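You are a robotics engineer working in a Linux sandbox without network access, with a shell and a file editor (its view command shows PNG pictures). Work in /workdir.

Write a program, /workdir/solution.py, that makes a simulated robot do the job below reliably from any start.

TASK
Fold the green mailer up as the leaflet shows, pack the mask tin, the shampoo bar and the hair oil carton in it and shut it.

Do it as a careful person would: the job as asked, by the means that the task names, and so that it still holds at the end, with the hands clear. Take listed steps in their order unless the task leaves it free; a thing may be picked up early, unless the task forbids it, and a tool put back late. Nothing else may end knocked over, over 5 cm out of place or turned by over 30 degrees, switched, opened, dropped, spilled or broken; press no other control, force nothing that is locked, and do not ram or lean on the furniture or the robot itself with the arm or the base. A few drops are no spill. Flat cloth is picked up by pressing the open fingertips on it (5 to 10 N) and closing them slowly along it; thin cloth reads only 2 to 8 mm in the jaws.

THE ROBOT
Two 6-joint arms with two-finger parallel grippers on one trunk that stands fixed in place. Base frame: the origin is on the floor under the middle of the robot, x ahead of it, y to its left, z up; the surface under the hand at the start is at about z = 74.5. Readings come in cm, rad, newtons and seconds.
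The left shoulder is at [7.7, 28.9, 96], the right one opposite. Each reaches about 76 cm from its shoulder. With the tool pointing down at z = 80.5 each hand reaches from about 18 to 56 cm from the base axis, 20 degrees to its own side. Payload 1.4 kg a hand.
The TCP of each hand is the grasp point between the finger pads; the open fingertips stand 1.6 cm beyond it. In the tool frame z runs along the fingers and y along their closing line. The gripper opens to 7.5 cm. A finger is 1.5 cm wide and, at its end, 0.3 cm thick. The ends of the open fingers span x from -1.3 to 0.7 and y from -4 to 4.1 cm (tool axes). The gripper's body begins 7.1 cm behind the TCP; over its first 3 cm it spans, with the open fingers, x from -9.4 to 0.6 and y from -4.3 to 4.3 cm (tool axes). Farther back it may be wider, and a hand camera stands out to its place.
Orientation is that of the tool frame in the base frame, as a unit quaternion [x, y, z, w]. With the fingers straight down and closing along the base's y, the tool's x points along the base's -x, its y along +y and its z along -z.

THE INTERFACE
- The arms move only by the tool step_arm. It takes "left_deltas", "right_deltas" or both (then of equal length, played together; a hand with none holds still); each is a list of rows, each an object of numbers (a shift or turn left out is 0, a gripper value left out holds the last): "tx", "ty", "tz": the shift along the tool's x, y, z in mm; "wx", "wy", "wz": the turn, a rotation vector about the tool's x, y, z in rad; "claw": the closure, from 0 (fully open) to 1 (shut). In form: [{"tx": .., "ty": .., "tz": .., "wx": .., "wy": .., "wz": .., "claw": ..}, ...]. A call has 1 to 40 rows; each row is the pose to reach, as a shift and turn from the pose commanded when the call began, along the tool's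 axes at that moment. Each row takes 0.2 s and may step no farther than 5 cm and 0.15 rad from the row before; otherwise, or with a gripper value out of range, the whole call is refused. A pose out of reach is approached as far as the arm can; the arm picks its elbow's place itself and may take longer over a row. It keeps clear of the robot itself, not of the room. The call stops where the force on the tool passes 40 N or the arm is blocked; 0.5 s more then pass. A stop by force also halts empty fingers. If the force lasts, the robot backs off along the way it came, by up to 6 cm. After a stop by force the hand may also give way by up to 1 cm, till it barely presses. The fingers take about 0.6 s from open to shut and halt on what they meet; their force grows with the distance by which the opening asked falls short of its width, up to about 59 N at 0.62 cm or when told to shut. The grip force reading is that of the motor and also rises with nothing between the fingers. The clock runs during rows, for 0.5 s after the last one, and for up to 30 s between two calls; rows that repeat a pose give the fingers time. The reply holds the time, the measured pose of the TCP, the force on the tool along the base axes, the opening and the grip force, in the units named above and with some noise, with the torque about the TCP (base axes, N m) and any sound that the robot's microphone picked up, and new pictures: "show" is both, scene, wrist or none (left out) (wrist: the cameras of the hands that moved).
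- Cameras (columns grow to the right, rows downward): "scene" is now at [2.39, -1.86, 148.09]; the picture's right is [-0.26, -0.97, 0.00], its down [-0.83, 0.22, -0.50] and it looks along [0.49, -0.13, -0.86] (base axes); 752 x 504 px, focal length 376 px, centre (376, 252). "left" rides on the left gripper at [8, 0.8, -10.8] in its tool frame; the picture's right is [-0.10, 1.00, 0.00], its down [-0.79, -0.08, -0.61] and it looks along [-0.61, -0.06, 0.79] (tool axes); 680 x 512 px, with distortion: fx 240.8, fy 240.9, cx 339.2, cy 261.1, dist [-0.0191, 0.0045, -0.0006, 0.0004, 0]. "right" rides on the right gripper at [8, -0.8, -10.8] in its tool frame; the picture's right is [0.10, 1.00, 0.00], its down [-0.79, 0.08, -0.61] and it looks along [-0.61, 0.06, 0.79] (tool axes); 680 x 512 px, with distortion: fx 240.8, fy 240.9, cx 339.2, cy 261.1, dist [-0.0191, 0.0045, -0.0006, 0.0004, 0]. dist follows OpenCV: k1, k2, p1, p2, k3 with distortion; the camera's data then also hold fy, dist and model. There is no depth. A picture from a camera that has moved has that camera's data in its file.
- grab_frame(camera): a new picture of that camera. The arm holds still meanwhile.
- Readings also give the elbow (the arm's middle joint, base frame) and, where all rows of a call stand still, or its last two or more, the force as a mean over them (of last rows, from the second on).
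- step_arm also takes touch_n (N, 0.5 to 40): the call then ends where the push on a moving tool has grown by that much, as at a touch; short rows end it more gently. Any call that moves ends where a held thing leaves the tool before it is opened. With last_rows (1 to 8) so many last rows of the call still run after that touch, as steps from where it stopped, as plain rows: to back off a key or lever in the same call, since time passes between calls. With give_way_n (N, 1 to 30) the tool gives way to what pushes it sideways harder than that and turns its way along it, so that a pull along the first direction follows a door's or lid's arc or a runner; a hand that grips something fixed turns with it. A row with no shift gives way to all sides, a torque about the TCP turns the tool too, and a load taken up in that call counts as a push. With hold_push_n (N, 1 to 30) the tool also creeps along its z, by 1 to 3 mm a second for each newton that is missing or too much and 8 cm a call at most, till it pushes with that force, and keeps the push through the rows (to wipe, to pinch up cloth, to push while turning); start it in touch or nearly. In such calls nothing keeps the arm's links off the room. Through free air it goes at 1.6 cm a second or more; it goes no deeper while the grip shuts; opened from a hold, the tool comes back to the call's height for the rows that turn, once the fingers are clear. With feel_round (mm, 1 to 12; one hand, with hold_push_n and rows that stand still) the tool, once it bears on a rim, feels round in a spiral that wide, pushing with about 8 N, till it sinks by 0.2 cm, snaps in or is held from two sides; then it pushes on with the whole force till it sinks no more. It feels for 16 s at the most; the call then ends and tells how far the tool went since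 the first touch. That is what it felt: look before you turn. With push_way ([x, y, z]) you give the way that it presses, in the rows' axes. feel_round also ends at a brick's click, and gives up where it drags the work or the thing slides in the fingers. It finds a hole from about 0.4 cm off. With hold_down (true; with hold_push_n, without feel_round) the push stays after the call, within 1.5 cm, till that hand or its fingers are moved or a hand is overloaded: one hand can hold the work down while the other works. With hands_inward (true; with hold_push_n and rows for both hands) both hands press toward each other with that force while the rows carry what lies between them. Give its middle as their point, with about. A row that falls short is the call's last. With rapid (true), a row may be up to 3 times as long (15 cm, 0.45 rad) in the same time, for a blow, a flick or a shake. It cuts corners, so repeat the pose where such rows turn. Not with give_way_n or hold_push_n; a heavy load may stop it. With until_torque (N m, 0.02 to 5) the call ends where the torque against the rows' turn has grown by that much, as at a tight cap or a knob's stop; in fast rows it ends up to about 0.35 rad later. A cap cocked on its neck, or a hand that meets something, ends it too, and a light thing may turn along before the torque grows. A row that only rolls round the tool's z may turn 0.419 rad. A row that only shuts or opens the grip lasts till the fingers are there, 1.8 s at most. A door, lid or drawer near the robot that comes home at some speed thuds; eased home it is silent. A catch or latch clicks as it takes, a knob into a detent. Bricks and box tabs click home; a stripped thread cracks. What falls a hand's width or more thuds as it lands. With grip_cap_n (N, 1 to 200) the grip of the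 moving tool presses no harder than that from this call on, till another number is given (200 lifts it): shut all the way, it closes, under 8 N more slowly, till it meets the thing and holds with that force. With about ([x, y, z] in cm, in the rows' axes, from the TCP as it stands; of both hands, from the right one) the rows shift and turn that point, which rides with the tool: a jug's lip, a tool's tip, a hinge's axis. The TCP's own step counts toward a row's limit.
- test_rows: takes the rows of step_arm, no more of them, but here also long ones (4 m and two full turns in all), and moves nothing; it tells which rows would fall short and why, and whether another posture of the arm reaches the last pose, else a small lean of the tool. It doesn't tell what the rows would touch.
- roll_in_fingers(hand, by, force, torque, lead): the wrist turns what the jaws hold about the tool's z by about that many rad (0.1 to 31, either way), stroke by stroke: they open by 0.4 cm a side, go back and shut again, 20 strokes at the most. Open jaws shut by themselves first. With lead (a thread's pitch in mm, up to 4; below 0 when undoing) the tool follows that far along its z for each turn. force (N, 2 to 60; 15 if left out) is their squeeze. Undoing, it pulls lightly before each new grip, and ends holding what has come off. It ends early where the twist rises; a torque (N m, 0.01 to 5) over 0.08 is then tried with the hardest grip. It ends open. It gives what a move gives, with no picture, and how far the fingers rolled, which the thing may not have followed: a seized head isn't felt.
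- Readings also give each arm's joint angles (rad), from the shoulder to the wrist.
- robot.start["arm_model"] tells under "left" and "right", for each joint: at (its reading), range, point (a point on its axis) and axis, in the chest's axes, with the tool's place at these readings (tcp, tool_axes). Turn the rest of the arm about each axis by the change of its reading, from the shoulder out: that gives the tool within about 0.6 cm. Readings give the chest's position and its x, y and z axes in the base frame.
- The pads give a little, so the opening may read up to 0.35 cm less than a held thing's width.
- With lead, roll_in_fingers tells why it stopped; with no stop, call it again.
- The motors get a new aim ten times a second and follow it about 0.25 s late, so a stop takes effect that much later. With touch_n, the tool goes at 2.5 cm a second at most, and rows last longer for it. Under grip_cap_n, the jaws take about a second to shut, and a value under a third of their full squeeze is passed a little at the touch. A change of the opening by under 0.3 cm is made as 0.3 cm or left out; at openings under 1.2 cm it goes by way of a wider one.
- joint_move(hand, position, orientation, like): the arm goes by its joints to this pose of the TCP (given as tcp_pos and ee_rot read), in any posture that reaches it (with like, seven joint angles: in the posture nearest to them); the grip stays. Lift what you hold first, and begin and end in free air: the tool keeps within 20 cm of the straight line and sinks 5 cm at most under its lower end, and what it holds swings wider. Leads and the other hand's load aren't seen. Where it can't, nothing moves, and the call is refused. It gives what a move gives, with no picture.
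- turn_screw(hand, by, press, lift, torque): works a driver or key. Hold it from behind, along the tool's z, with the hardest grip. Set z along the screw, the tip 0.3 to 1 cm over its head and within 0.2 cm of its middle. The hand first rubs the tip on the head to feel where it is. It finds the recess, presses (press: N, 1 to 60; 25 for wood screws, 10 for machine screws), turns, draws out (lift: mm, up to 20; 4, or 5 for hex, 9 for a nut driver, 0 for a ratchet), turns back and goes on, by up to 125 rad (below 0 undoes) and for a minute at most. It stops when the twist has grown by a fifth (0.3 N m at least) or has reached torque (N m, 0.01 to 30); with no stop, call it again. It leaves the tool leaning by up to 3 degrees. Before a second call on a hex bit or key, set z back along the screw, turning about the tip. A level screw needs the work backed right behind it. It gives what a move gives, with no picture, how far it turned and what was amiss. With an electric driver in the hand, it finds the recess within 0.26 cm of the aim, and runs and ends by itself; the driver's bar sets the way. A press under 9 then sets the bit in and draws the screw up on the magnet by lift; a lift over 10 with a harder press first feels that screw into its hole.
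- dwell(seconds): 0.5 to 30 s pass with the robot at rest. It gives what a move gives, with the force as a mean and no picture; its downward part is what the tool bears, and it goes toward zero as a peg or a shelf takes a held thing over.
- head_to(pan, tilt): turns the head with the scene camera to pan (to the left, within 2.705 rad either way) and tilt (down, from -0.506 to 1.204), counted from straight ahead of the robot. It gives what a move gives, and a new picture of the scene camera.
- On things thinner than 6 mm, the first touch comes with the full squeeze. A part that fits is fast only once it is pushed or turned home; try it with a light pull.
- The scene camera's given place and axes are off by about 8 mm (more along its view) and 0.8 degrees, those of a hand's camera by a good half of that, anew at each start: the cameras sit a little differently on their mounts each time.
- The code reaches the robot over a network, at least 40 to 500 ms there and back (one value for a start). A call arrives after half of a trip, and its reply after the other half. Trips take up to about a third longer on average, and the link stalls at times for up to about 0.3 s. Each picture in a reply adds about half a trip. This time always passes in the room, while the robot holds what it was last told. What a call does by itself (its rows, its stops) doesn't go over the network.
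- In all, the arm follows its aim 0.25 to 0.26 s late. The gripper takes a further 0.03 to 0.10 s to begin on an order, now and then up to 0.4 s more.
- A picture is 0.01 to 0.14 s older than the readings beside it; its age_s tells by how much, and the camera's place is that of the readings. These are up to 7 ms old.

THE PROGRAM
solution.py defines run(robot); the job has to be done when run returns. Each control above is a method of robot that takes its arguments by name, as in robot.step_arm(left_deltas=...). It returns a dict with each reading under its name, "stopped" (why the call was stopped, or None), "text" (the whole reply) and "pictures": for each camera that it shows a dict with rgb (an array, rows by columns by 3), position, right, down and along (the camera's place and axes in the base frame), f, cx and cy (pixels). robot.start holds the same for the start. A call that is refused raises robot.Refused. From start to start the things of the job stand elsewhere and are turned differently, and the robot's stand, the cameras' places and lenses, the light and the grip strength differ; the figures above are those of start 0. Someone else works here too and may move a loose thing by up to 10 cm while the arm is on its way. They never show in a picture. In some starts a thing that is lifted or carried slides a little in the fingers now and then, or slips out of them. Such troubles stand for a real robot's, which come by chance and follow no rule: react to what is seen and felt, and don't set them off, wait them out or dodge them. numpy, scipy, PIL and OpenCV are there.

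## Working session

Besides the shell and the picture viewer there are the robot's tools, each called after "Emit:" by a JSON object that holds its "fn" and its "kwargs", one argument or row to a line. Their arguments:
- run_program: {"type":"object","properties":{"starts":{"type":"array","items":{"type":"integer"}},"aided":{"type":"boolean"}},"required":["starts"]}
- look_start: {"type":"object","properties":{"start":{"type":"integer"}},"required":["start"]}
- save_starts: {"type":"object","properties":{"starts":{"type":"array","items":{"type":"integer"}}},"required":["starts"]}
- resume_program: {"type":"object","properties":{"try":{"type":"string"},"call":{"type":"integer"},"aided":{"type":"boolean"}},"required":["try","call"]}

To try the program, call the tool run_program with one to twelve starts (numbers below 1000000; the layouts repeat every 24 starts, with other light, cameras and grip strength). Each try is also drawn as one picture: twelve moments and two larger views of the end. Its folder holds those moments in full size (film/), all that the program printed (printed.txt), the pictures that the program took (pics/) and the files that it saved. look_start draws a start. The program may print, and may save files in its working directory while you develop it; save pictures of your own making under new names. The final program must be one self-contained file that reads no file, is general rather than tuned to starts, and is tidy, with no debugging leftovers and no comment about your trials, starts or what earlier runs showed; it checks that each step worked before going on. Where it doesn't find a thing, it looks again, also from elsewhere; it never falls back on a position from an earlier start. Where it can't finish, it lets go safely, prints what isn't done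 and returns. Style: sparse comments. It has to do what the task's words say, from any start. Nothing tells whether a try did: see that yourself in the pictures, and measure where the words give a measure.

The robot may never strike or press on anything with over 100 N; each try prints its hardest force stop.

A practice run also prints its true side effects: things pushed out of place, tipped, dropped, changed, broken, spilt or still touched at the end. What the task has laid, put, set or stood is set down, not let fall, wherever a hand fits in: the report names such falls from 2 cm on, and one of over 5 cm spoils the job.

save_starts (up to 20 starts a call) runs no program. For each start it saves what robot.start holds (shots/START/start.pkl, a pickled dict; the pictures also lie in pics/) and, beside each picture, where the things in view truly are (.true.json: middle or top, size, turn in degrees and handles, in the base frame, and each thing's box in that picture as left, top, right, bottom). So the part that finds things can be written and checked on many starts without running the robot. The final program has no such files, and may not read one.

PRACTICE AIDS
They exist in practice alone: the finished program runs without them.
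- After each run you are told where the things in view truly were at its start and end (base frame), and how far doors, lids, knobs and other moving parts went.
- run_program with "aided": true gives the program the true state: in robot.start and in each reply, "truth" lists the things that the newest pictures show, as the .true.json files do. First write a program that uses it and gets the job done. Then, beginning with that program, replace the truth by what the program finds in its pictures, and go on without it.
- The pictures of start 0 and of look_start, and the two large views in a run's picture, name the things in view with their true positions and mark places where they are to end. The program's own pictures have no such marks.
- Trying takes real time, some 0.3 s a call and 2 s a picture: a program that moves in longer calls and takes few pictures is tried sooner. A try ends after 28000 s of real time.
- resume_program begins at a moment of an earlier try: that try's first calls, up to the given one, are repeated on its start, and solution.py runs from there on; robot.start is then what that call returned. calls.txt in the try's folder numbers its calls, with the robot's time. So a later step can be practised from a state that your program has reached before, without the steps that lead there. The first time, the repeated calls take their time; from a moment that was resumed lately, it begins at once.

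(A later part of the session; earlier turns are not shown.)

```bash
cd /workdir && cat dev/b_view.py dev/b_watch.py
```

```text
# ---------------------------------------------------------------- pictures

class View:
    """A picture with its camera: T takes camera axes (right, down, along) into the base frame."""

    def __init__(self, pic):
        self.rgb = np.asarray(pic['rgb'])
        U, _, V = np.linalg.svd(np.column_stack([pic['right'], pic['down'], pic['along']]))
        self.T = self.given = pose(pic['position'], U @ V)
        self.f = np.array([pic['f'], pic.get('fy', pic['f'])])
        self.c = np.array([pic['cx'], pic['cy']])
        self.dist = np.array(pic.get('dist', np.zeros(5)), float)
        im = self.rgb.astype(np.float32)
        self.green = im[..., 1] - im[..., 0]
        self.tint = self.green / (im.sum(2) + 30)

    def pixels(self, P):
        z = np.maximum(P[..., 2], 1e-3)
        x, y = np.clip(P[..., 0] / z, -2.2, 2.2), np.clip(P[..., 1] / z, -2.2, 2.2)
        k1, k2, p1, p2, k3 = self.dist
        r2 = x * x + y * y
        g = 1 + r2 * (k1 + r2 * (k2 + r2 * k3))
        return np.stack([x * g + 2 * p1 * x * y + p2 * (r2 + 2 * x * x),
                         y * g + p1 * (r2 + 2 * y * y) + 2 * p2 * x * y], -1) * self.f + self.c

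    def project(self, pts):
        return self.pixels(apply(inv(self.T), pts))

    def rays(self, uv):
        K = np.array([[self.f[0], 0, self.c[0]], [0, self.f[1], self.c[1]], [0, 0, 1]])
        xy = cv2.undistortPoints(np.asarray(uv, float).reshape(-1, 1, 2), K, self.dist).reshape(-1, 2)
        return np.c_[xy, np.ones(len(xy))] @ self.T[:3, :3].T

    def on_level(self, uv, z):
        d = self.rays(uv)
        return self.T[:3, 3] + d * ((z - self.T[2, 3]) / d[:, 2:])

    def sample(self, image, pts, outside=0.0):
        uv = self.project(pts).astype(np.float32)
        return cv2.remap(image, uv[..., 0], uv[..., 1], cv2.INTER_LINEAR, borderValue=(outside,) * 4)

    @cached_property
    def features(self):
        return cv2.GaussianBlur(np.dstack([self.tint, self.green, np.log(self.rgb[..., :2].astype(np.float32) + 10)]), (0, 0), 0.6)

    @cached_property
    def tones(self):
        """Log red over green, green over blue and brightness, each less that of the table's wood."""
        L = np.log(cv2.GaussianBlur(self.rgb.astype(np.float32), (0, 0), 0.6) + 6)
        tones = np.dstack([L[..., 0] - L[..., 1], L[..., 1] - L[..., 2], L[..., 1]])
        seen = self.sample(tones, level(np.arange(28, 70), np.arange(-45, 45))).reshape(-1, 3)
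        wood = seen[(seen[:, 0] > 0.05) & (seen[:, 2] > 4.2)]
        return tones - (np.median(wood, axis=0) if len(wood) > 20 else np.float32([0.17, 0.26, 5.1]))


def level(xs, ys, z=TABLE):
    return np.stack(np.broadcast_arrays(xs[:, None], ys[None], z), -1).astype(float)


# ---------------------------------------------------------------- the flat blank

RIGHT_HALF = [
    [(1.2, -11.95), (9.3, -11.95)], [(9.8, -11.68), (12.14, -11.68), (14.77, -10.2), (14.77, -6.5)],
    [(14.9, -5.82), (16.0, -5.82)], [(16.9, -5.39), (23, -5.1), (23, -4.2)], [(23, -1.8), (23, 1.8)],
    [(23, 4.2), (23, 5.1), (16.9, 5.39)], [(16, 5.82), (14.9, 5.82)],
    [(14.77, 6.5), (14.77, 10.2), (12.14, 11.68), (10.3, 11.68)],
    [(10, 12.55), (11, 13.11), (12, 13.99), (13, 15.18), (14.14, 16.91), (14.14, 20.46), (9, 22.28)],
    [(8.28, 23.3), (8.28, 26.47), (8.11, 27.33), (7.62, 28.06), (6.89, 28.55), (6.03, 28.72), (0, 28.72)]]
SILHOUETTE = np.array([(x, y, 0) for x, y in both_halves(sum(RIGHT_HALF, []))])


def blank_outline():
    pts, ways = [], []
    for run in RIGHT_HALF:
        for a, b in zip(np.array(run), np.array(run[1:])):
            n = int(np.ceil(np.linalg.norm(b - a) / 0.3))
            pts += list(a + (np.arange(n)[:, None] + 0.5) / n * (b - a))
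            ways += [unit([(b - a)[1], (a - b)[0]])] * n
    pts, ways = np.c_[pts, np.full(len(pts), HALF_BOARD)], np.c_[ways, np.zeros(len(ways))]
    return np.r_[pts, pts * [-1, 1, 1]], np.r_[ways, ways * [-1, 1, 1]]


def outline_hits(view, C, reach):
    """Where green turns to wood across the outline, for the mailer at C in camera axes."""
    P, N = blank_outline()
    uv = view.pixels(apply(C, P))
    t = view.pixels(apply(C, P + 0.05 * np.cross(EZ, N))) - uv
    n = t[:, ::-1] * [1, -1] / (np.linalg.norm(t, axis=1, keepdims=True) + 1e-9)
    n *= np.sign(((view.pixels(apply(C, P + 0.05 * N)) - uv) * n).sum(1, keepdims=True))
    s = np.arange(-reach - 4, reach + 4.01, 0.5)
    Q = (uv[:, None] + s[None, :, None] * n[:, None]).T[::-1]
    green, tint = (map_coordinates(im, Q, order=1, cval=np.nan).T for im in (view.green, view.tint))
    drop = -gaussian_filter1d(np.nan_to_num(green), 1.5, axis=1, order=1)
    score = np.zeros_like(drop)
    score[:, 8:-8] = (tint[:, :-16] > 0.06) & (tint[:, 16:] < -0.025)
    score *= drop * (1 - 0.5 * np.abs(s) / (reach + 4))
    i, k = np.arange(len(P)), np.clip(score.argmax(1), 1, len(s) - 2)
    a, b, c = drop[i, k - 1], drop[i, k], drop[i, k + 1]
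    off = s[k] + 0.5 * np.clip(0.5 * (a - c) / (a - 2 * b + c - 1e-9), -1, 1)
    good = (score[i, k] > 1.2) & (apply(C, P)[:, 2] > 2)
    return P[good], (uv + off[:, None] * n)[good], n[good]


def fit_blank(view, M, reaches=(40, 25, 15, 8, 5, 3, 3)):
    """The flat blank's pose in camera axes, refined from M, and that fit's information matrix; or None."""
    C = inv(view.T) @ M
    for reach in reaches:
        P, hits, n = outline_hits(view, C, reach)
        if len(P) < 80:
            return None
        for _ in range(3):
            def misses(x):
                return ((view.pixels(apply(small(x) @ C, P)) - hits) * n).sum(1)
            r = misses(np.zeros(6))
            J = np.array([(misses(1e-4 * e) - r) / 1e-4 for e in np.eye(6)]).T
            w = 1 / (1 + (r / max(0.6, reach / 4)) ** 2)
            H = J.T @ (J * w[:, None])
            C = small(-np.linalg.solve(H + np.diag([1, 1, 1, 0.12, 0.12, 0.12]) * (reach / 3) ** 2, J.T @ (w * r))) @ C
    return (C, H) if np.mean(np.abs(r) < 0.7) > 0.8 else None


def search_blank(view):
    """The flat blank's rough pose, from its silhouette at any heading; or None."""
    cell = 0.5
    grid = level(np.arange(-15, 110, cell), np.arange(-75, 75, cell))
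    tint = view.sample(view.tint, grid)
    votes = (tint > 0.06).astype(np.float32) - (tint < -0.04)
    half, best = 62, (0, None)
    for yaw in range(0, 360, 3):
        shape = np.zeros((2 * half + 1, 2 * half + 1), np.uint8)
        corners = (SILHOUETTE @ rot(EZ, yaw).T)[:, :2] / cell + half
        cv2.fillPoly(shape, [np.round(corners[:, ::-1] * 16).astype(np.int32)], 1, shift=4)
        _, score, _, (j, i) = cv2.minMaxLoc(cv2.matchTemplate(votes, shape.astype(np.float32), cv2.TM_CCORR))
        if score / shape.sum() > best[0]:
            best = score / shape.sum(), lying(*grid[i + half, j + half, :2], yaw)
    return best[1] if best[0] > 0.6 else None


# ---------------------------------------------------------------- the table

def first_step(tones, places):
    """The first place at which the wood suddenly gives way to something paler or darker, else the last one."""
    rows = np.ma.median(np.ma.masked_invalid(tones), axis=1).filled(np.nan)
    wood = np.c_[rows[:, 0] + rows[:, 1], rows[:, 2]] / [0.11, 0.3]
    drop = np.nan_to_num(np.minimum(wood[:-5], wood[1:-4]) - np.maximum(wood[4:-1], wood[5:])).max(1)
    return places[np.argmax(drop > 1) + 3] if drop.max() > 1 else places[-1]


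class Table:
    """The table's free part: its front edge, its ends, and points on the leaflet that stands at the back."""

    def __init__(self, view, M):
        def wood(xs, ys, least=-np.inf):
            grid = level(xs, ys)
            tones = view.sample(view.tones, grid, np.nan)
            blank = np.zeros(grid.shape[:2], np.uint8)
            corners = (apply(M, SILHOUETTE)[:, :2] - grid[0, 0, :2]) / (grid[1, 1] - grid[0, 0])[:2]
            cv2.fillPoly(blank, [np.int32(corners[:, ::-1])], 1)
            return np.where(((cv2.dilate(blank, np.ones((5, 5))) > 0) | (tones[..., 2] < least))[..., None], np.nan, tones)
        xs, ys = np.arange(45, 14, -0.5), np.arange(-40, 40, 0.5)
        self.front = first_step(wood(xs, ys), xs)
        xs, ys = np.arange(self.front + 2, self.front + 60, 0.5), np.arange(36, 70, 0.5)
        self.left, self.right = (first_step(wood(xs, s * ys, -0.7).swapaxes(0, 1), s * ys) for s in (1, -1))
        xs, ys = np.arange(55, 105, 0.5), np.arange(max(self.right, -55) + 2, 55, 0.5)
        pale = cv2.morphologyEx((wood(xs, ys)[..., :2].sum(-1) < -0.24).astype(np.uint8), cv2.MORPH_CLOSE, np.ones((3, 3)))
        pale = cv2.morphologyEx(pale, cv2.MORPH_OPEN, np.ones((21, 21)), borderValue=0)
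        foot = np.c_[xs[pale.argmax(0)], ys][pale.any(0)][::3] if pale.any() else np.c_[np.full(len(ys), self.front + 48), ys][::3]
        self.back = foot[:, 0].min()
        self.leaflet = np.array([(*p, TABLE + z) for p in foot for z in np.arange(0, 30, 2.5)])

    def room(self, points, radius=0.0):
        """How far points keep from the walls that may stand at the table's ends."""
        return np.min(np.minimum(self.left - points[..., 1], points[..., 1] - self.right) - radius)


# ---------------------------------------------------------------- seeing the mailer at any stage

def flat_labels():
    labels = np.full((480, 430), 255, np.uint8)
    for k, panel in enumerate(PANELS.values()):
        cv2.fillPoly(labels, [np.int32((panel[3][:, 1::-1] + (13, 24)) * 160)], k, shift=4)
    return labels


def turns_with(name, crease):
    return name is not None and (name == crease or turns_with(PANELS[name][0], crease))


LABELS = flat_labels()
CREASES = [name for name in PANELS if name != 'base']
CARRIED = np.array([[turns_with(name, crease) for crease in CREASES] for name in PANELS])
RIMS = [along_outline(panel[3], 0.7) for panel in PANELS.values()]
RIM, RIM_WAY = (np.vstack(part) for part in zip(*RIMS))
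RIM_PANEL = np.repeat(np.arange(len(PANELS)), [len(points) for points, _ in RIMS])


def placed_rims(box):
    """Each panel's frame in the base frame, and the points along all the outlines with the ways that they run."""
    frames = box.frames()
    F = box.M @ np.array([frames[name] for name in PANELS])
    R = F[RIM_PANEL, :3, :3]
    return F, (R @ RIM[..., None])[..., 0] + F[RIM_PANEL, :3, 3], (R @ RIM_WAY[..., None])[..., 0]


def first_panels(F, eye, targets):
    """The panel that each line of sight meets first (-1 for none), and at what share of the way to its target."""
    origin, d = (eye - F[:, None, :3, 3]) @ F[:, :3, :3], (targets - eye) @ F[:, :3, :3]
    t = -origin[..., 2] / (d[..., 2] + 1e-12)
    i, j = (np.clip((origin[..., k] + t * d[..., k] + low) * 10 + 0.5, 0, LABELS.shape[k] - 1).astype(int) for k, low in enumerate((24, 13)))
    t[(LABELS[i, j] != np.arange(len(F))[:, None]) | (t < 0)] = np.inf
    return np.where(np.isinf(t.min(0)), -1, t.argmin(0)), t.min(0)


class Edges:
    """The mailer's edges that a view should show, and the evidence for each at offsets across it."""

    def __init__(self, view, rims, reach):
        (F, P, way), eye = rims, view.T[:3, 3]
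        distance, normal = np.linalg.norm(P - eye, axis=1, keepdims=True), F[RIM_PANEL, :3, 2]
        facing = np.sign(((eye - P) * normal).sum(1, keepdims=True))
        out = facing * np.cross(way, eye - P)
        out *= np.maximum(0.3, 2 * distance / view.f[0]) / np.linalg.norm(out, axis=1, keepdims=True)
        (own, _), (beyond, share) = first_panels(F, eye, P - out), first_panels(F, eye, P + out)
        behind, alike = (share - 1) * distance[:, 0], np.abs((F[beyond, :3, 2] * normal).sum(1)) > 0.9
        P = P + HALF_BOARD * facing * normal
        uv = view.project(P)
        along = view.project(P + 0.05 * way) - uv
        scale = np.linalg.norm(along, axis=1) / 0.05
        keep = ((own == RIM_PANEL) & (behind > np.where(alike, 1.5, -0.8)) & (scale > 1.5) & ((P - eye) @ view.T[:3, 2] > 4)
                & (uv > 8).all(1) & (uv < np.array(view.rgb.shape[1::-1]) - 8).all(1))
        keep[keep] = ~view.blocked[tuple(np.int32(uv[keep]).T[::-1])]
        self.P, self.uv, self.panel, self.outline = P[keep], uv[keep], RIM_PANEL[keep], beyond[keep] < 0
        self.length, along = np.minimum(scale[keep] / 6, 1.5), along[keep] / (0.05 * scale[keep, None])
        self.across = along[:, ::-1] * [-1, 1] * facing[keep]
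        self.offsets = np.arange(-reach, reach + 1.0)
        spots = np.float32(self.uv[:, None] + np.arange(-reach - 4, reach + 5)[:, None] * self.across[:, None])
        strips = np.zeros(spots.shape[:2] + (4,), np.float32)
        for k in (-2, 0, 2) if keep.any() else ():
            strips += cv2.remap(view.features, spots + np.float32(k * along[:, None]), None, cv2.INTER_LINEAR) / 3
        inner, outer, step = strips[:, :-8], strips[:, 8:], strips[:, 3:-5] - strips[:, 5:-3]
        green = inner[..., 0] > 0.05
        rim = step[..., 1] / (inner[..., 1].clip(0) / 6 + 4) * (outer[..., 0] < 0.04)
        fold = np.linalg.norm(step[..., 2:], axis=-1) / 0.16 * ((outer[..., 0] > 0.02) | (outer[..., 0] < -0.03))
        self.evidence = green * np.where(self.outline[:, None], rim.clip(0), fold)

    def hits(self):
        """The likeliest offset of each edge, and how far it is to be trusted."""
        e, i = self.evidence, np.arange(len(self.P))
        peaks = np.minimum(e[:, 1:-1], 2) * ((e[:, 1:-1] >= e[:, :-2]) & (e[:, 1:-1] >= e[:, 2:]))
        k = (peaks * (1 - 0.6 * np.abs(self.offsets[1:-1]) / self.offsets[-1])).argmax(1) + 1
        a, b, c = e[i, k - 1], e[i, k], e[i, k + 1]
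        return self.offsets[k] + np.clip(0.5 * (a - c) / (a - 2 * b + c - 1e-9), -0.5, 0.5), np.clip(2 * peaks[i, k - 1] - 1, 0, 1)


def arm_shadow(view, arms):
    """The pixels that the arms may cover."""
    mask = np.zeros(view.rgb.shape[:2], np.uint8)
    for hand, (T, width) in arms.items():
        a, b, radius = capsules(hand, T, width)
        P = apply(inv(view.T), np.linspace(a, b, 16))
        size = (radius + 0.3) * view.f[0] / np.maximum(P[..., 2], 1)
        seen = P[..., 2] > radius + 2
        for spot, r in zip(np.int32(view.pixels(P)[seen]).tolist(), np.int32(size[seen]).tolist()):
            cv2.circle(mask, spot, r, 1, -1)
    return mask > 0


class Sighting:
    """Pictures of one moment, to which the mailer's pose and angles are fitted."""

    def __init__(self, views, arms):
        self.views, self.votes = views, []
        for view in views:
            view.blocked = arm_shadow(view, arms)
            votes = np.interp(view.features[..., 0], [-0.04, -0.02, 0.03, 0.06], [-1, -0.4, -0.4, 1]) * ~view.blocked
            self.votes.append(cv2.resize(np.float32(votes), None, fx=0.5, fy=0.5, interpolation=cv2.INTER_AREA))

    def overlap(self, points):
        """How much more green than anything else lies within the silhouettes of the outlines."""
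        total, ends = 0, np.flatnonzero(np.diff(RIM_PANEL)) + 1
        for view, votes in zip(self.views, self.votes):
            mask = np.zeros(votes.shape, np.uint8)
            for outline in np.split(np.int32(view.project(points) * 2 - 1), ends):
                cv2.fillPoly(mask, [outline], 1, shift=2)
            total += cv2.mean(votes, mask)[0] * cv2.countNonZero(mask)
        return total / 40

    def support(self, box):
        """For each panel, the length of the edges that should show and of those that do."""
        rims, out = placed_rims(box), np.zeros((2, len(PANELS)))
        for view in self.views:
            edges = Edges(view, rims, 2)
            shown = np.clip(2 * edges.evidence.max(1, initial=0) - 1, 0, 1)
            out += [np.bincount(edges.panel, edges.length * w, len(PANELS)) for w in (1, shown)]
        return out

    def score(self, box):
        due, shown = self.support(box).sum(1)
        return shown - 0.6 * due + self.overlap(placed_rims(box)[1])

    def refine(self, box, reaches=(9, 6, 4, 3)):
        """The nearby state that brings the mailer's edges onto those in the pictures."""
        start, n = box, len(CREASES)
        spread = np.r_[1, 1, 4, [box.play(name) for name in CREASES], [0.8] * (2 * len(self.views))]
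        x = np.zeros(len(spread))
        for reach in reaches:
            rims, rows = placed_rims(box), []
            F = rims[0][1:]
            hinges = np.array([apply(T, PANELS[name][1]) for T, name in zip(F, CREASES)])
            axes = np.array([T[:3, :3] @ np.cross(PANELS[name][2], EZ) for T, name in zip(F, CREASES)])
            for k, view in enumerate(self.views):
                edges = Edges(view, rims, reach)
                P, (offset, trust) = edges.P, edges.hits()
                slope = np.stack([((view.project(P + 0.01 * e) - edges.uv) * edges.across).sum(1) / 0.01 for e in np.eye(3)], 1)
                J = np.zeros((len(P), len(x)))
                J[:, :2], J[:, 2] = slope[:, :2], np.radians(np.cross(P - box.M[:3, 3], slope)[:, 2])
                J[:, 3:3 + n] = np.radians((np.cross(P[:, None] - hinges, slope[:, None]) * axes).sum(-1)) * CARRIED[edges.panel]
                J[:, 3 + n + 2 * k:5 + n + 2 * k] = edges.across
                rows.append((J, offset + J[:, :3 + n] @ x[:3 + n], trust * edges.length * np.where(edges.outline, 1, 0.5)))
            J, wanted, trust = (np.concatenate(part) for part in zip(*rows))
            for _ in range(4):
                w = 0.3 * trust / (1 + ((J @ x - wanted) / (reach / 3)) ** 2)
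                x = np.linalg.solve(J.T @ (J * w[:, None]) + np.diag(spread ** -2), J.T @ (w * wanted))
            box = Mailer(lying(*(start.M[:2, 3] + x[:2]), heading(start.M) + x[2]), {name: start.angle[name] + d for name, d in zip(CREASES, x[3:])})
        return box

    def search_place(self, box):
        """The place within some 14 cm at which the mailer's silhouettes hold the most green."""
        points, best = apply(inv(box.M), placed_rims(box)[1]), np.r_[box.M[:2, 3], heading(box.M)]
        for step, counts in (3.5, (4, 4, 1)), (1.4, (2, 2, 3)), (0.6, (2, 2, 2)):
            grid = best + np.array(list(product(*(range(-c, c + 1) for c in counts)))) * step * [1, 1, 4]
            best = max(grid, key=lambda place: self.overlap(apply(lying(*place), points)))
        return Mailer(lying(*best), box.angle)

    def search_angle(self, box, name, doubtful):
        """The best of all angles at one crease, unless nothing speaks against the present one."""
        options = [box.folded({name: a}) for a in np.arange(0, 112, 3 if name in ('back', 'lid') else 5)]
        if doubtful or max(self.overlap(placed_rims(option)[1]) for option in options) > self.overlap(placed_rims(box)[1]) + 4:
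            return max(options, key=self.score)

    def share(self, box):
        """The share of the mailer's edges that the pictures bear out."""
        due, shown = self.support(box).sum(1)
        return shown / max(due, 30)

    def fit(self, expected):
        box = self.refine(expected)
        for _ in range(6):
            due, shown = self.support(box)
            options = [self.search_angle(box, name, shown[k] < 0.65 * due[k] - 2) for k, name in enumerate(CREASES, 1) if box.play(name) > 0.5]
            options += [self.search_place(box)] if shown.sum() < 0.75 * due.sum() else []
            best = max(map(self.refine, filter(None, options)), key=self.score, default=box)
            if self.score(best) < self.score(box) + 5:
                break
            box = self.refine(best)
        return box
```

```bash
cd /workdir && cat dev/c_arms.py dev/d_calib.py dev/e_arrange.py
```

```text
# ---------------------------------------------------------------- moving

def tool(tip, z, x, finger=0.0):
    """The tool pose with fingers along z and camera toward x that puts a fingertip (at y = finger) on a point."""
    z = unit(z)
    x = unit(x - z * np.dot(x, z))
    R = np.column_stack([x, np.cross(z, x), z])
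    return pose(tip - R @ [0, finger, TIP], R)


def lever(hand, q, point):
    """Joint torques (N m) for each newton of a force at a point given in tool axes."""
    T, p, axes = chain(hand, q)
    return np.cross(axes, apply(T, point) - p) / 100


class Aim:
    """A true tool pose, with the opening and the force that the tool is to exert at a point of its own."""

    def __init__(self, T, width=None, push=(0, 0, 0), point=(0, 0, TIP)):
        self.T, self.width, self.push, self.point = T, width, np.array(push, float), np.array(point, float)

    def toward(self, other, s):
        width = self.width if other.width is None else self.width + s * (other.width - self.width)
        return Aim(blend(self.T, other.T, s), width, self.push + s * (other.push - self.push), other.point if other.push.any() else self.point)

    def but(self, **changes):
        return Aim(**{**vars(self), **changes})


def aside(hand):
    return Aim(pose([30, 34 * SIDE[hand], 95], DOWN), 7.5)


def overhead(hand):
    return Aim(tool(np.array([49, 35 * SIDE[hand], 96]), EX * sind(20) - EZ * cosd(20), -EX), 7.5)


def lookout(hand):
    """A place out of the head camera's way from which the hand's camera sees the mailer past its fingers."""
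    s = SIDE[hand]
    way = np.array([cosd(62), -s * sind(62), 0])
    return Aim(tool(np.array([33, 24 * s, 100]), way * sind(40) - EZ * cosd(40), -way))


class Arm:
    """One arm: what was asked of it, and the soft joints between an order and the true pose."""

    def __init__(self, hand, reply):
        self.hand, self.cal, self.reply = hand, Calibration(hand), reply
        self.sent = read_pose(reply, hand)
        self.slack, self.trim = np.zeros(6), np.zeros(6)
        self.aim = Aim(self.at(), 7.5)

    def read(self):
        return joints(self.hand, read_pose(self.reply, self.hand))[0]

    def strain(self):
        return STIFFNESS * (self.read() - joints(self.hand, self.sent)[0] + self.slack + self.trim)

    def true_joints(self):
        q = self.read()
        return q + self.cal.slip(weight_torques(self.hand, q) + self.strain(), self.slack)

    def at(self):
        return self.cal.stand() @ chain(self.hand, self.true_joints())[0]

    def solve(self, T):
        return joints(self.hand, inv(self.cal.stand()) @ T)

    def width(self):
        return self.reply[self.hand + '_width']

    def parts(self):
        return capsules(self.hand, self.aim.T, self.aim.width)

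    def exerts(self):
        weigh = 1 / (STIFFNESS * FRICTION)
        return np.linalg.lstsq(lever(self.hand, self.read(), self.aim.point) * weigh[:, None], -self.strain() * weigh, rcond=None)[0]

    def motors(self, aim):
        q, room = self.solve(aim.T)
        load = -lever(self.hand, q, aim.point) @ aim.push
        return q - self.cal.slip(weight_torques(self.hand, q) + load, self.slack) - load / STIFFNESS, room

    def room(self, aim):
        q, room = self.motors(aim)
        return min(room, joints(self.hand, chain(self.hand, q)[0])[1])

    def within_reach(self, aim):
        """The aim itself or, at the edge of the reach, one that is turned a little about its point."""
        spot, turn = apply(aim.T, aim.point), np.zeros(3)

        def turned(turn):
            return aim.but(T=pose(spot) @ small(np.r_[0, 0, 0, turn]) @ pose(-spot) @ aim.T)
        while (room := self.room(turned(turn))) < 0.01:
            slope = np.array([self.room(turned(turn + e)) - room for e in np.eye(3)])
            turn += slope * min((0.016 - room) / (slope @ slope + 1e-12), 2 / (np.linalg.norm(slope) + 1e-9))
            if not 0.1 < np.linalg.norm(turn) < 14:
                raise Trouble(f'a place is out of the {self.hand} arm\'s reach')
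        return turned(turn)

    def way(self, aims, step):
        rows, last = [], self.aim
        for aim in aims:
            aim = aim if isinstance(aim, Aim) else Aim(aim)
            d, a = gap(*(chain(self.hand, self.motors(x)[0])[0] for x in (last, aim)))
            squeeze = 0 if aim.width is None else abs(aim.width - last.width)
            n = int(np.ceil(max(d / step, a / min(6.5, 4 * step), squeeze / (2 * step), 1)))
            rows += [last.toward(aim, (k + 1) / n) for k in range(n)]
            last = rows[-1]
        return rows

    def rows(self, aims):
        """The rows of one call that lead through the aims."""
        start, before, out = inv(self.sent), self.solve(self.aim.T)[0], []
        for self.aim in aims:
            q = self.solve(self.aim.T)[0]
            self.slack = np.clip(self.slack + 2 * (q - before), -FRICTION, FRICTION)
            self.trim = self.trim * np.exp(-np.abs(q - before).max() / 0.3)
            self.sent, before = chain(self.hand, self.motors(self.aim)[0] + self.slack + self.trim)[0], q
            D = start @ self.sent
            values = np.r_[D[:3, 3] * 10, rotvec(D[:3, :3]), np.clip(1 - self.aim.width / 7.5, 0, 1)]
            out.append(dict(zip(('tx', 'ty', 'tz', 'wx', 'wy', 'wz', 'claw'), values.tolist())))
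        return out


class Rig:
    """The robot, moved and read in true base coordinates."""

    def __init__(self, robot):
        self.robot, self.arm = robot, {h: Arm(h, robot.start) for h in HANDS}
        self.scene_seat, self.clicks = np.eye(4), 0
        self.table, self.things, self.load = None, [], None
        self.note(robot.start)

    def note(self, reply):
        self.reply = self.arm['left'].reply = self.arm['right'].reply = reply
        self.clicks += str(reply.get('heard')).count('click')

    def look(self, camera):
        view = View(self.robot.grab_frame(camera=camera)['pictures'][camera])
        if camera == 'scene':
            view.T = view.given @ self.scene_seat
        else:
            arm = self.arm[camera]
            view.read, view.slack = read_pose(self.reply, camera), arm.slack
            view.T = arm.at() @ inv(view.read) @ view.given @ arm.cal.seat()
        return view

    def clear(self, hand, aims, floor=-np.inf):
        """Whether a way is within reach and keeps off the other arm, the robot's top plate and a floor level."""
        arm, rest = self.arm[hand], self.arm[OTHER[hand]].parts()
        for row in arm.way(aims, 4):
            parts = capsules(hand, row.T, row.width)
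            if arm.room(row) < 0.02 or arm_gap(parts, rest) < 1.5 or slab_gap(parts) < 2 or lowest(parts) < floor:
                return False
        return True

    def wall_gap(self, parts):
        return min(slab_gap(parts) - 0.5, self.table.room(np.array(parts[:2]), parts[2]) - 1)

    def obstacles(self, box, but=None):
        return np.vstack([box.cloud(), self.table.leaflet] + [thing.cloud() for thing in self.things if thing is not but])

    def route(self, hand, goal, points):
        """Aims that lead to a goal around the given points, the other arm, the table and the walls; or None."""
        arm, rest = self.arm[hand], self.arm[OTHER[hand]].parts()
        width = max(arm.aim.width, arm.width())
        stand, rng, nearest = arm.cal.stand(), np.random.default_rng(0), cKDTree(points)

        def gaps(q):
            T = stand @ chain(hand, q)[0]
            parts, load = capsules(hand, T, width), apply(T, [[0, 0, TIP]] if self.load is None else self.load)
            floor = min(load[:, 2].min(), lowest(parts) + 0.3) - TABLE
            things = min(point_gaps(T, width, parts, points).min(), nearest.query(load)[0].min())
            return T, np.array([things, floor, self.wall_gap(parts), arm_gap(parts, rest), 40 * arm.solve(T)[1] - 2])
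        ends = [arm.solve(T)[0] for T in (arm.aim.T, goal.T)]
        funnels = [gaps(q) for q in ends]

        def free(p, q):
            for s in rng.permutation(np.linspace(0, 1, int(np.abs((q - p) * [50, 50, 40, 28, 22, 10]).max() / 1.5) + 3)[1:]):
                T, now = gaps(p + s * (q - p))
                if (now < np.min([np.minimum(at - 0.15 + 0.25 * gap(T, E)[0], 2) for E, at in funnels], axis=0)).any():
                    return False
            return True

        def ends_tree(q):
            T = stand @ chain(hand, q)[0]
            exits = [arm.solve(shifted(T, d))[0] for d in (-7 * T[:3, 2], 7 * EZ, 14 * EZ)]
            return [[q]] + [[q, p] for p in exits if free(q, p)]
        path = ends if free(*ends) else None
        trees = [] if path else [ends_tree(q) for q in ends]
        for k in range(0 if path else 700):
            middle = ends[0] + rng.random() * (ends[1] - ends[0]) + rng.normal(size=6) * min(0.5, 0.15 + k / 400)
            if k > 60 and k % 3:
                tree = min(trees, key=len)
                middle = tree[rng.integers(len(tree) // 2, len(tree))][-1] + rng.normal(size=6) * rng.uniform(0.02, 0.15)
            links = [min(tree, key=lambda way: np.abs(way[-1] - middle).sum()) for tree in trees]
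            reached = [free(way[-1], middle) for way in links]
            if all(reached):
                path = links[0] + [middle] + links[1][::-1]
                break
            for tree, way, joined in zip(trees, links, reached):
                tree += [way + [middle]] * joined
        if not path:
            return None
        for _ in range(40 if len(path) > 2 else 0):
            (i, u), (j, v) = (divmod(s, 1) for s in np.sort(rng.uniform(0, len(path) - 1, 2)))
            p, q = (path[int(n)] + w * (path[int(n) + 1] - path[int(n)]) for n, w in ((i, u), (j, v)))
            if i < j and free(p, q):
                path = path[:int(i) + 1] + [p, q] + path[int(j) + 1:]
        line = np.vstack([np.linspace(p, q, 12)[1:] for p, q in zip(path, path[1:])])
        aims, last = [], arm.aim.T
        for T, ahead in zip(*(stand @ chain(hand, part)[0] for part in (line[:-1], line[1:]))):
            if np.max(np.array(gap(last, ahead)) / [3.5, 6]) > 1:
                aims.append(Aim(T))
                last = T
        return aims + [goal.but(width=None)]

    def travel(self, hand, goal, box, but=None):
        aim, goal = self.arm[hand].aim, self.arm[hand].within_reach(goal)
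        if goal.width is not None and goal.width < aim.width:
            self.go(hand, aim.but(width=goal.width), step=4, grip=200)
        points = self.obstacles(box, but)
        way = self.route(hand, goal, points) or self.route(hand, goal, points[gripper_gaps(aim.T, aim.width, points) > 2.5])
        if not way:
            raise Trouble(f'there is no free way for the {hand} hand')
        self.go(hand, *way, goal, step=4)

    def park(self, box, *hands, station=lookout):
        for hand in hands or sorted(HANDS, key=lambda h: -self.arm[h].aim.T[2, 3]):
            if not near(self.arm[hand].aim.T, station(hand).T, 0.5, 2):
                self.travel(hand, station(hand), box)

    def move(self, step=2.5, grip=None, **aims):
        """Takes one or both arms through their aims."""
        ways = {h: self.arm[h].way(a if isinstance(a, list) else [a], step) for h, a in aims.items()}
        ways = {h: self.arm[h].way(list(map(self.arm[h].within_reach, way)), 4) for h, way in ways.items()}
        while ways:
            count, start = min(40, max(map(len, ways.values()))), {h: self.arm[h].aim for h in HANDS}
            parts = {h: (way + way[-1:] * count)[:count] for h, way in ways.items()}
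            rows = {h + '_deltas': self.arm[h].rows(part) for h, part in parts.items()}
            self.note(self.robot.step_arm(**rows, **({'grip_cap_n': grip} if grip else {})))
            why = self.reply['stopped'] or 'out of reach' * ('out of reach' in self.reply['text'])
            if not why:
                ways = {h: way[count:] for h, way in ways.items() if way[count:]}
                continue
            log('STOP', self.reply['t'], why)
            for arm in self.arm.values():
                arm.sent = read_pose(self.reply, arm.hand)
                arm.aim = Aim(arm.at(), arm.aim.width)
            if 'left the tool' not in why or self.load is not None:
                raise Trouble(why)
            done = int(re.search(r'row (\d+)', why)[1]) - 1
            left = {h: ways[h][min(done, len(ways[h]) - 1):] if h in ways else [start[h]] for h in HANDS}
            ways = {h: self.arm[h].way(way[:1], step) + way[1:] for h, way in left.items()}

    def go(self, hand, *aims, step=2.5, grip=None):
        self.move(step, grip, **{hand: list(aims)})

    def follow(self, hand, *aims, step=0.7, limit=5):
        """Goes through the aims in short calls, each of which pushes harder by what the last one fell short."""
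        arm, extra = self.arm[hand], np.zeros(3)
        for aim in arm.way(aims, step):
            self.go(hand, aim.but(push=aim.push + extra))
            J = lever(hand, arm.read(), aim.point)
            short = (apply(aim.T, aim.point) - apply(arm.at(), aim.point)) / 100
            extra = np.clip(extra + 0.5 * np.linalg.solve(J.T @ (J / STIFFNESS[:, None]), short), -limit, limit)

    def wait(self, seconds):
        self.note(self.robot.dwell(seconds=seconds))

    def settle(self, *hands, within=0.08):
        """Works off what the joints' friction has left of the way, in free air."""
        for _ in range(3):
            off = [h for h in hands if np.linalg.norm(apply(self.arm[h].at(), [0, 0, TIP]) - apply(self.arm[h].aim.T, [0, 0, TIP])) > within]
            if not off:
                return
            for h in off:
                arm = self.arm[h]
                miss = np.clip(arm.solve(arm.aim.T)[0] - arm.true_joints(), -0.02, 0.02)
                arm.trim += 0.8 * miss
                arm.slack = np.clip(arm.slack + 2 * miss, -FRICTION, FRICTION)
            self.move(**{h: self.arm[h].aim for h in off})


def sighting(rig, cameras=('scene',) + HANDS):
    return Sighting([rig.look(camera) for camera in cameras], {hand: (arm.at(), arm.width()) for hand, arm in rig.arm.items()})


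def observe(rig, box):
    """The mailer as all cameras show it, given how it is expected to be."""
    seen = sighting(rig)
    box = seen.fit(box)
    if seen.share(box) < 0.6:
        raise Moved('the mailer is not as it should be')
    return box


def confirm(rig, hand, box):
    """Makes sure, before a hand touches it, that the mailer is still where it was seen."""
    seen = sighting(rig, [hand])
    now = seen.refine(box)
    if (seen.share(now) < 0.6 or not near(now.M, box.M, 0.6, 2.5)) and not near(observe(rig, box).M, box.M, 0.7, 3):
        raise Moved('the mailer has been moved')


# ---------------------------------------------------------------- calibration on the flat blank

def solve_calibration(cals, sightings, fingers, M):
    """Fits both arms and the blank's place to the hand cameras' sightings of the blank and of their own fingers."""
    data = {}
    for hand in HANDS:
        rows = []
        for view, C, H in sightings[hand]:
            q = joints(hand, view.read)[0]
            spread = np.linalg.inv(H) * 0.4 ** 2 + np.diag([0.05] * 3 + [0.09] * 3) ** 2
            rows.append((q, weight_torques(hand, q), view.slack, inv(view.read) @ view.given, C, np.linalg.inv(np.linalg.cholesky(spread))))
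        data[hand] = [np.array(column) for column in zip(*rows)]

    def misses(x):
        cals['left'].x, cals['right'].x = x[:24], x[24:48]
        out = [(x[:48] - np.tile(Calibration.PRIOR, 2)) / np.tile(Calibration.SPREAD, 2)]
        for hand, cal in cals.items():
            q, torques, slack, mount, C, weigh = data[hand]
            tips, pixels = fingers[hand]
            E = C @ inv(lying(*x[48:])) @ cal.stand() @ chain(hand, q + cal.slip(torques, slack))[0] @ mount @ cal.seat()
            out.append((weigh @ np.c_[E[:, :3, 3], np.degrees(rotvec(E[:, :3, :3]))][..., None]).ravel())
            out.append((sightings[hand][0][0].pixels(apply(inv(mount[0] @ cal.seat()), tips)) - pixels).ravel() / 0.5)
        return np.concatenate(out)

    x = np.r_[cals['left'].x, cals['right'].x, M[:2, 3], heading(M)]
    for k in range(12):
        r = misses(x)
        J = np.array([(misses(x + 1e-5 * e) - r) / 1e-5 for e in np.eye(len(x))]).T
        w = (1 + (r / (30 if k < 3 else 2.5)) ** 2) ** -0.5
        x = x - np.linalg.lstsq(J * w[:, None], r * w, rcond=None)[0]
    return lying(*x[48:]), np.median(np.abs(misses(x)[48:]))


def finger_ends(width):
    return np.array([[0.58, -width / 2 - 0.18, 1.58], [0.58, width / 2 + 0.18, 1.58]])


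def fingertip_pixels(light, guess):
    """The end of each dark finger near its guessed pixel, in a picture of brightness."""
    found = []
    for u, v in np.round(guess).astype(int):
        patch = cv2.resize(light[v - 30:v + 40, u - 35:u + 35].astype(np.float32), None, fx=6, fy=6, interpolation=cv2.INTER_CUBIC)
        dark, bright = np.percentile(patch, 5), np.median(patch[:120])
        for _ in range(2):
            _, labels = cv2.connectedComponents((patch < (dark + bright) / 2).astype(np.uint8))
            rows, cols = np.nonzero(labels == np.bincount(labels[-1], labels[-1] > 0).argmax())
            top, col = rows.min(), cols[rows < rows.min() + 9].mean()
            bright = np.median(patch[max(0, top - 30):max(1, top - 10), max(0, int(col) - 20):int(col) + 20])
        found.append([u - 35 + (col + 0.5) / 6 - 0.5, v - 30 + top / 6 - 0.5])
    return np.array(found)


def viewpoints(rig, hand, M):
    """Varied poses above the blank from which the hand's camera sees much of it."""
    s, arm, rng = SIDE[hand], rig.arm[hand], np.random.default_rng(0)
    view = rig.look(hand)
    mount, outline = inv(arm.at()) @ view.T, apply(M, blank_outline()[0])
    for k in range(3000):
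        if k % 3:
            R = rot(EZ, -s * rng.uniform(-40, 120)) @ rot(EY, rng.uniform(-45, 25)) @ rot(EX, rng.uniform(-40, 40)) @ DOWN
        else:
            R = rot(EX, -s * rng.uniform(30, 55)) @ rot(EZ, -s * rng.uniform(-90, 110)) @ DOWN
        T = pose([rng.uniform(32, 52), s * rng.uniform(-12, 24), rng.uniform(82, 90)], R)
        P = apply(inv(T @ mount), outline)
        uv = view.pixels(P)
        seen = (P[:, 2] > 4) & (np.linalg.norm(P, axis=1) < 38) & (uv > 15).all(1) & (uv < [665, 330]).all(1)
        if seen.mean() > 0.4 and arm.room(Aim(T)) > 0.1 and gap(T, arm.aim.T)[1] > 25 and rig.clear(hand, [T], floor=TABLE + 4.5):
            yield T


def find_blank(view):
    """The flat blank's pose in camera axes, or None."""
    M = search_blank(view)
    fit = None if M is None else fit_blank(view, M, (8, 5, 3, 3))
    return fit[0] if fit else None


def calibrate(rig, count=14):
    """Calibrates both arms and all cameras on the flat blank. Returns its pose, or None if it was moved meanwhile."""
    scene = rig.look('scene')
    seen, sightings, fingers = find_blank(scene), {h: [] for h in HANDS}, {}
    if seen is None:
        return None
    M = lying(*(scene.T @ seen)[:2, 3], heading(scene.T @ seen))
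    for hand in HANDS:
        for _, T in zip(range(2 * count), viewpoints(rig, hand, M)):
            rig.go(hand, Aim(T, 7.5), step=4)
            view = rig.look(hand)
            fit = fit_blank(view, M)
            sightings[hand] += [(view, *fit)] if fit else []
            if len(sightings[hand]) == count:
                break
        rig.go(hand, aside(hand), step=4)
        if len(sightings[hand]) < count // 2:
            return None
        view, tips = sightings[hand][0][0], finger_ends(rig.arm[hand].width())
        light = np.percentile([sighting[0].rgb.max(2) for sighting in sightings[hand]], 75, axis=0)
        fingers[hand] = tips, fingertip_pixels(light, view.pixels(apply(inv(view.given) @ view.read, tips)))
    again = find_blank(rig.look('scene'))
    if again is None or gap(seen, again)[0] > 0.4:
        return None
    fitted, miss = solve_calibration({h: rig.arm[h].cal for h in HANDS}, sightings, fingers, M)
    log('calibration', M[:2, 3], heading(M), round(miss, 2), [len(v) for v in sightings.values()])
    rig.scene_seat = inv(scene.given) @ M @ inv(again)
    for arm in rig.arm.values():
        arm.cal.frame = M @ inv(fitted)
        arm.aim = Aim(arm.at(), arm.aim.width)
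    return M


# ---------------------------------------------------------------- laying the blank straight

PIVOT = pose((0, 4.5, 0))
FLAP_PAIRS = [[(x, y, HALF_BOARD) for x, y in pair] for pair in (
    [(19.5, 0), (-19.5, 0)], [(11, 18), (-12, -8.8)], [(12, 8.8), (-12, -8.8)], [(13, 0), (-13, 0)],
    [(0, 25.5), (0, -8.8)], [(11, 18), (12, -8.8)], [(11, 18), (-19.5, 0)], [(11, 18), (-11, 18)])]


def work_places(table):
    """Where the mailer is worked on: first with its lid to the left, then with its front wall to the robot."""
    x, y = min(max(42, table.front + 9), table.back - 27.5), max(0, table.right + 52)
    return lying(x, y - 7, 0), lying(x, y, -90)


def turning(M, goal, table, share):
    """The flat blank's pose part of the way to a goal, kept off the leaflet and the wall."""
    T = blend(M @ PIVOT, goal @ PIVOT, share) @ inv(PIVOT)
    rim = apply(T, SILHOUETTE)
    return shifted(T, [min(0, table.back - 2.5 - rim[:, 0].max()), max(0, table.right + 2.5 - rim[:, 1].min()), 0])


def rectangle(x0, x1, y0, y1):
    return np.array([(x0, y0, 0), (x1, y0, 0), (x1, y1, 0), (x0, y1, 0)])


def swept_areas(M, table):
    """Outlines of where the mailer and the hands will pass close over the table."""
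    across, facing = work_places(table)
    shares = np.linspace(0, 1, 25)
    return ([apply(T, SILHOUETTE) for T in [M] + [turning(M, across, table, s) for s in shares]]
            + [apply(blend(across, facing, s), rectangle(-24, 24, -8, 9)) for s in shares[::2]]
            + [apply(across, rectangle(-5, 13, -18, 38)), apply(facing, rectangle(-37, 37, -9, 11))])


def distance_from(areas, points):
    outlines = [area[:, :2].astype(np.float32) for area in areas]
    return np.array([min(-cv2.pointPolygonTest(outline, p[:2], True) for outline in outlines) for p in np.asarray(points).tolist()])


def from_shoulder(hand, point):
    """The level distance and the way from a shoulder to a point."""
    d = np.array([point[0] - 6, point[1] - 30 * SIDE[hand], 0])
    return np.linalg.norm(d), unit(d)


def fingertip(hand, tip, push=(0, 0, 0), roll=0):
    """Shut fingers on a point, leaning back toward the shoulder as far as the reach asks for."""
    distance, way = from_shoulder(hand, tip)
    lean = np.interp(distance, [40, 60, 72], [0, 34, 60])
    z = way * sind(lean) - EZ * cosd(lean)
    return Aim(tool(tip, z, rot(z, roll) @ -way), 0, push)


def drag(rig, tracks, force, roll=0):
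    """Presses the fingertips on what lies under the starts of their tracks and draws it along them."""
    def each(aims):
        return {hand: [fingertip(hand, *aim, roll=roll) for aim in aims(track)] for hand, track in tracks.items()}
    down = -force * EZ
    rig.move(2, **each(lambda track: [(track[0] + 0.8 * EZ,)]))
    rig.move(0.7, **each(lambda track: [(track[0],), (track[0], down)]
                         + [(b, down + 0.38 * force * unit(b - a + 1e-6)) for a, b in zip(track, track[1:])] + [(track[-1], down)]))
    for hand in tracks: report(rig, hand, 'dragged')
    rig.move(1.5, **each(lambda track: [(track[-1],), (track[-1] + 5 * EZ,)]))


def slide_blank(rig, box, goal):
    """Turns and slides the flat blank toward a goal by two far-apart flaps, as far as one stroke of both hands goes."""
    turn = gap(box.M, goal)[1]
    stages = [box.M] + [turning(box.M, goal, rig.table, s) for s in np.linspace(0, min(1.2, 72 / max(turn, 1)), 9)[1:]]
    best = (1, 0)
    for pair, sign, order in product(FLAP_PAIRS, (1, -1), (1, -1)):
        spots = dict(zip(HANDS, (np.array(pair) * [sign, 1, 1])[::order]))
        margins = []
        for T in stages:
            tips = {hand: apply(T, spot) for hand, spot in spots.items()}
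            aims = {hand: fingertip(hand, tip) for hand, tip in tips.items()}
            parts = [capsules(hand, aim.T, 0) for hand, aim in aims.items()]
            margin = min(arm_gap(*parts) - 4, *(rig.wall_gap(p) - 2 for p in parts), *(tip[0] - rig.table.front - 3 for tip in tips.values()),
                         *(30 * rig.arm[hand].room(raised(aim, h)) - 3 for hand, aim in aims.items() for h in (0, 5)))
            if margin < 0:
                break
            margins.append(margin)
        best = max(best, (len(margins), min(margins + [3]) + np.linalg.norm(np.subtract(*pair)) / 5, spots), key=lambda option: option[:2])
    if best[0] < 2:
        raise Trouble('the hands cannot reach the blank')
    stages = stages[:best[0]]
    tracks = {hand: [apply(T, spot) for T in stages] for hand, spot in best[2].items()}
    for hand in HANDS:
        rig.travel(hand, fingertip(hand, tracks[hand][0] + 5 * EZ), box)
    confirm(rig, 'right', box)
    drag(rig, tracks, 6)
    return Mailer(blend(box.M, stages[-1], 0.8), box.angle)
```

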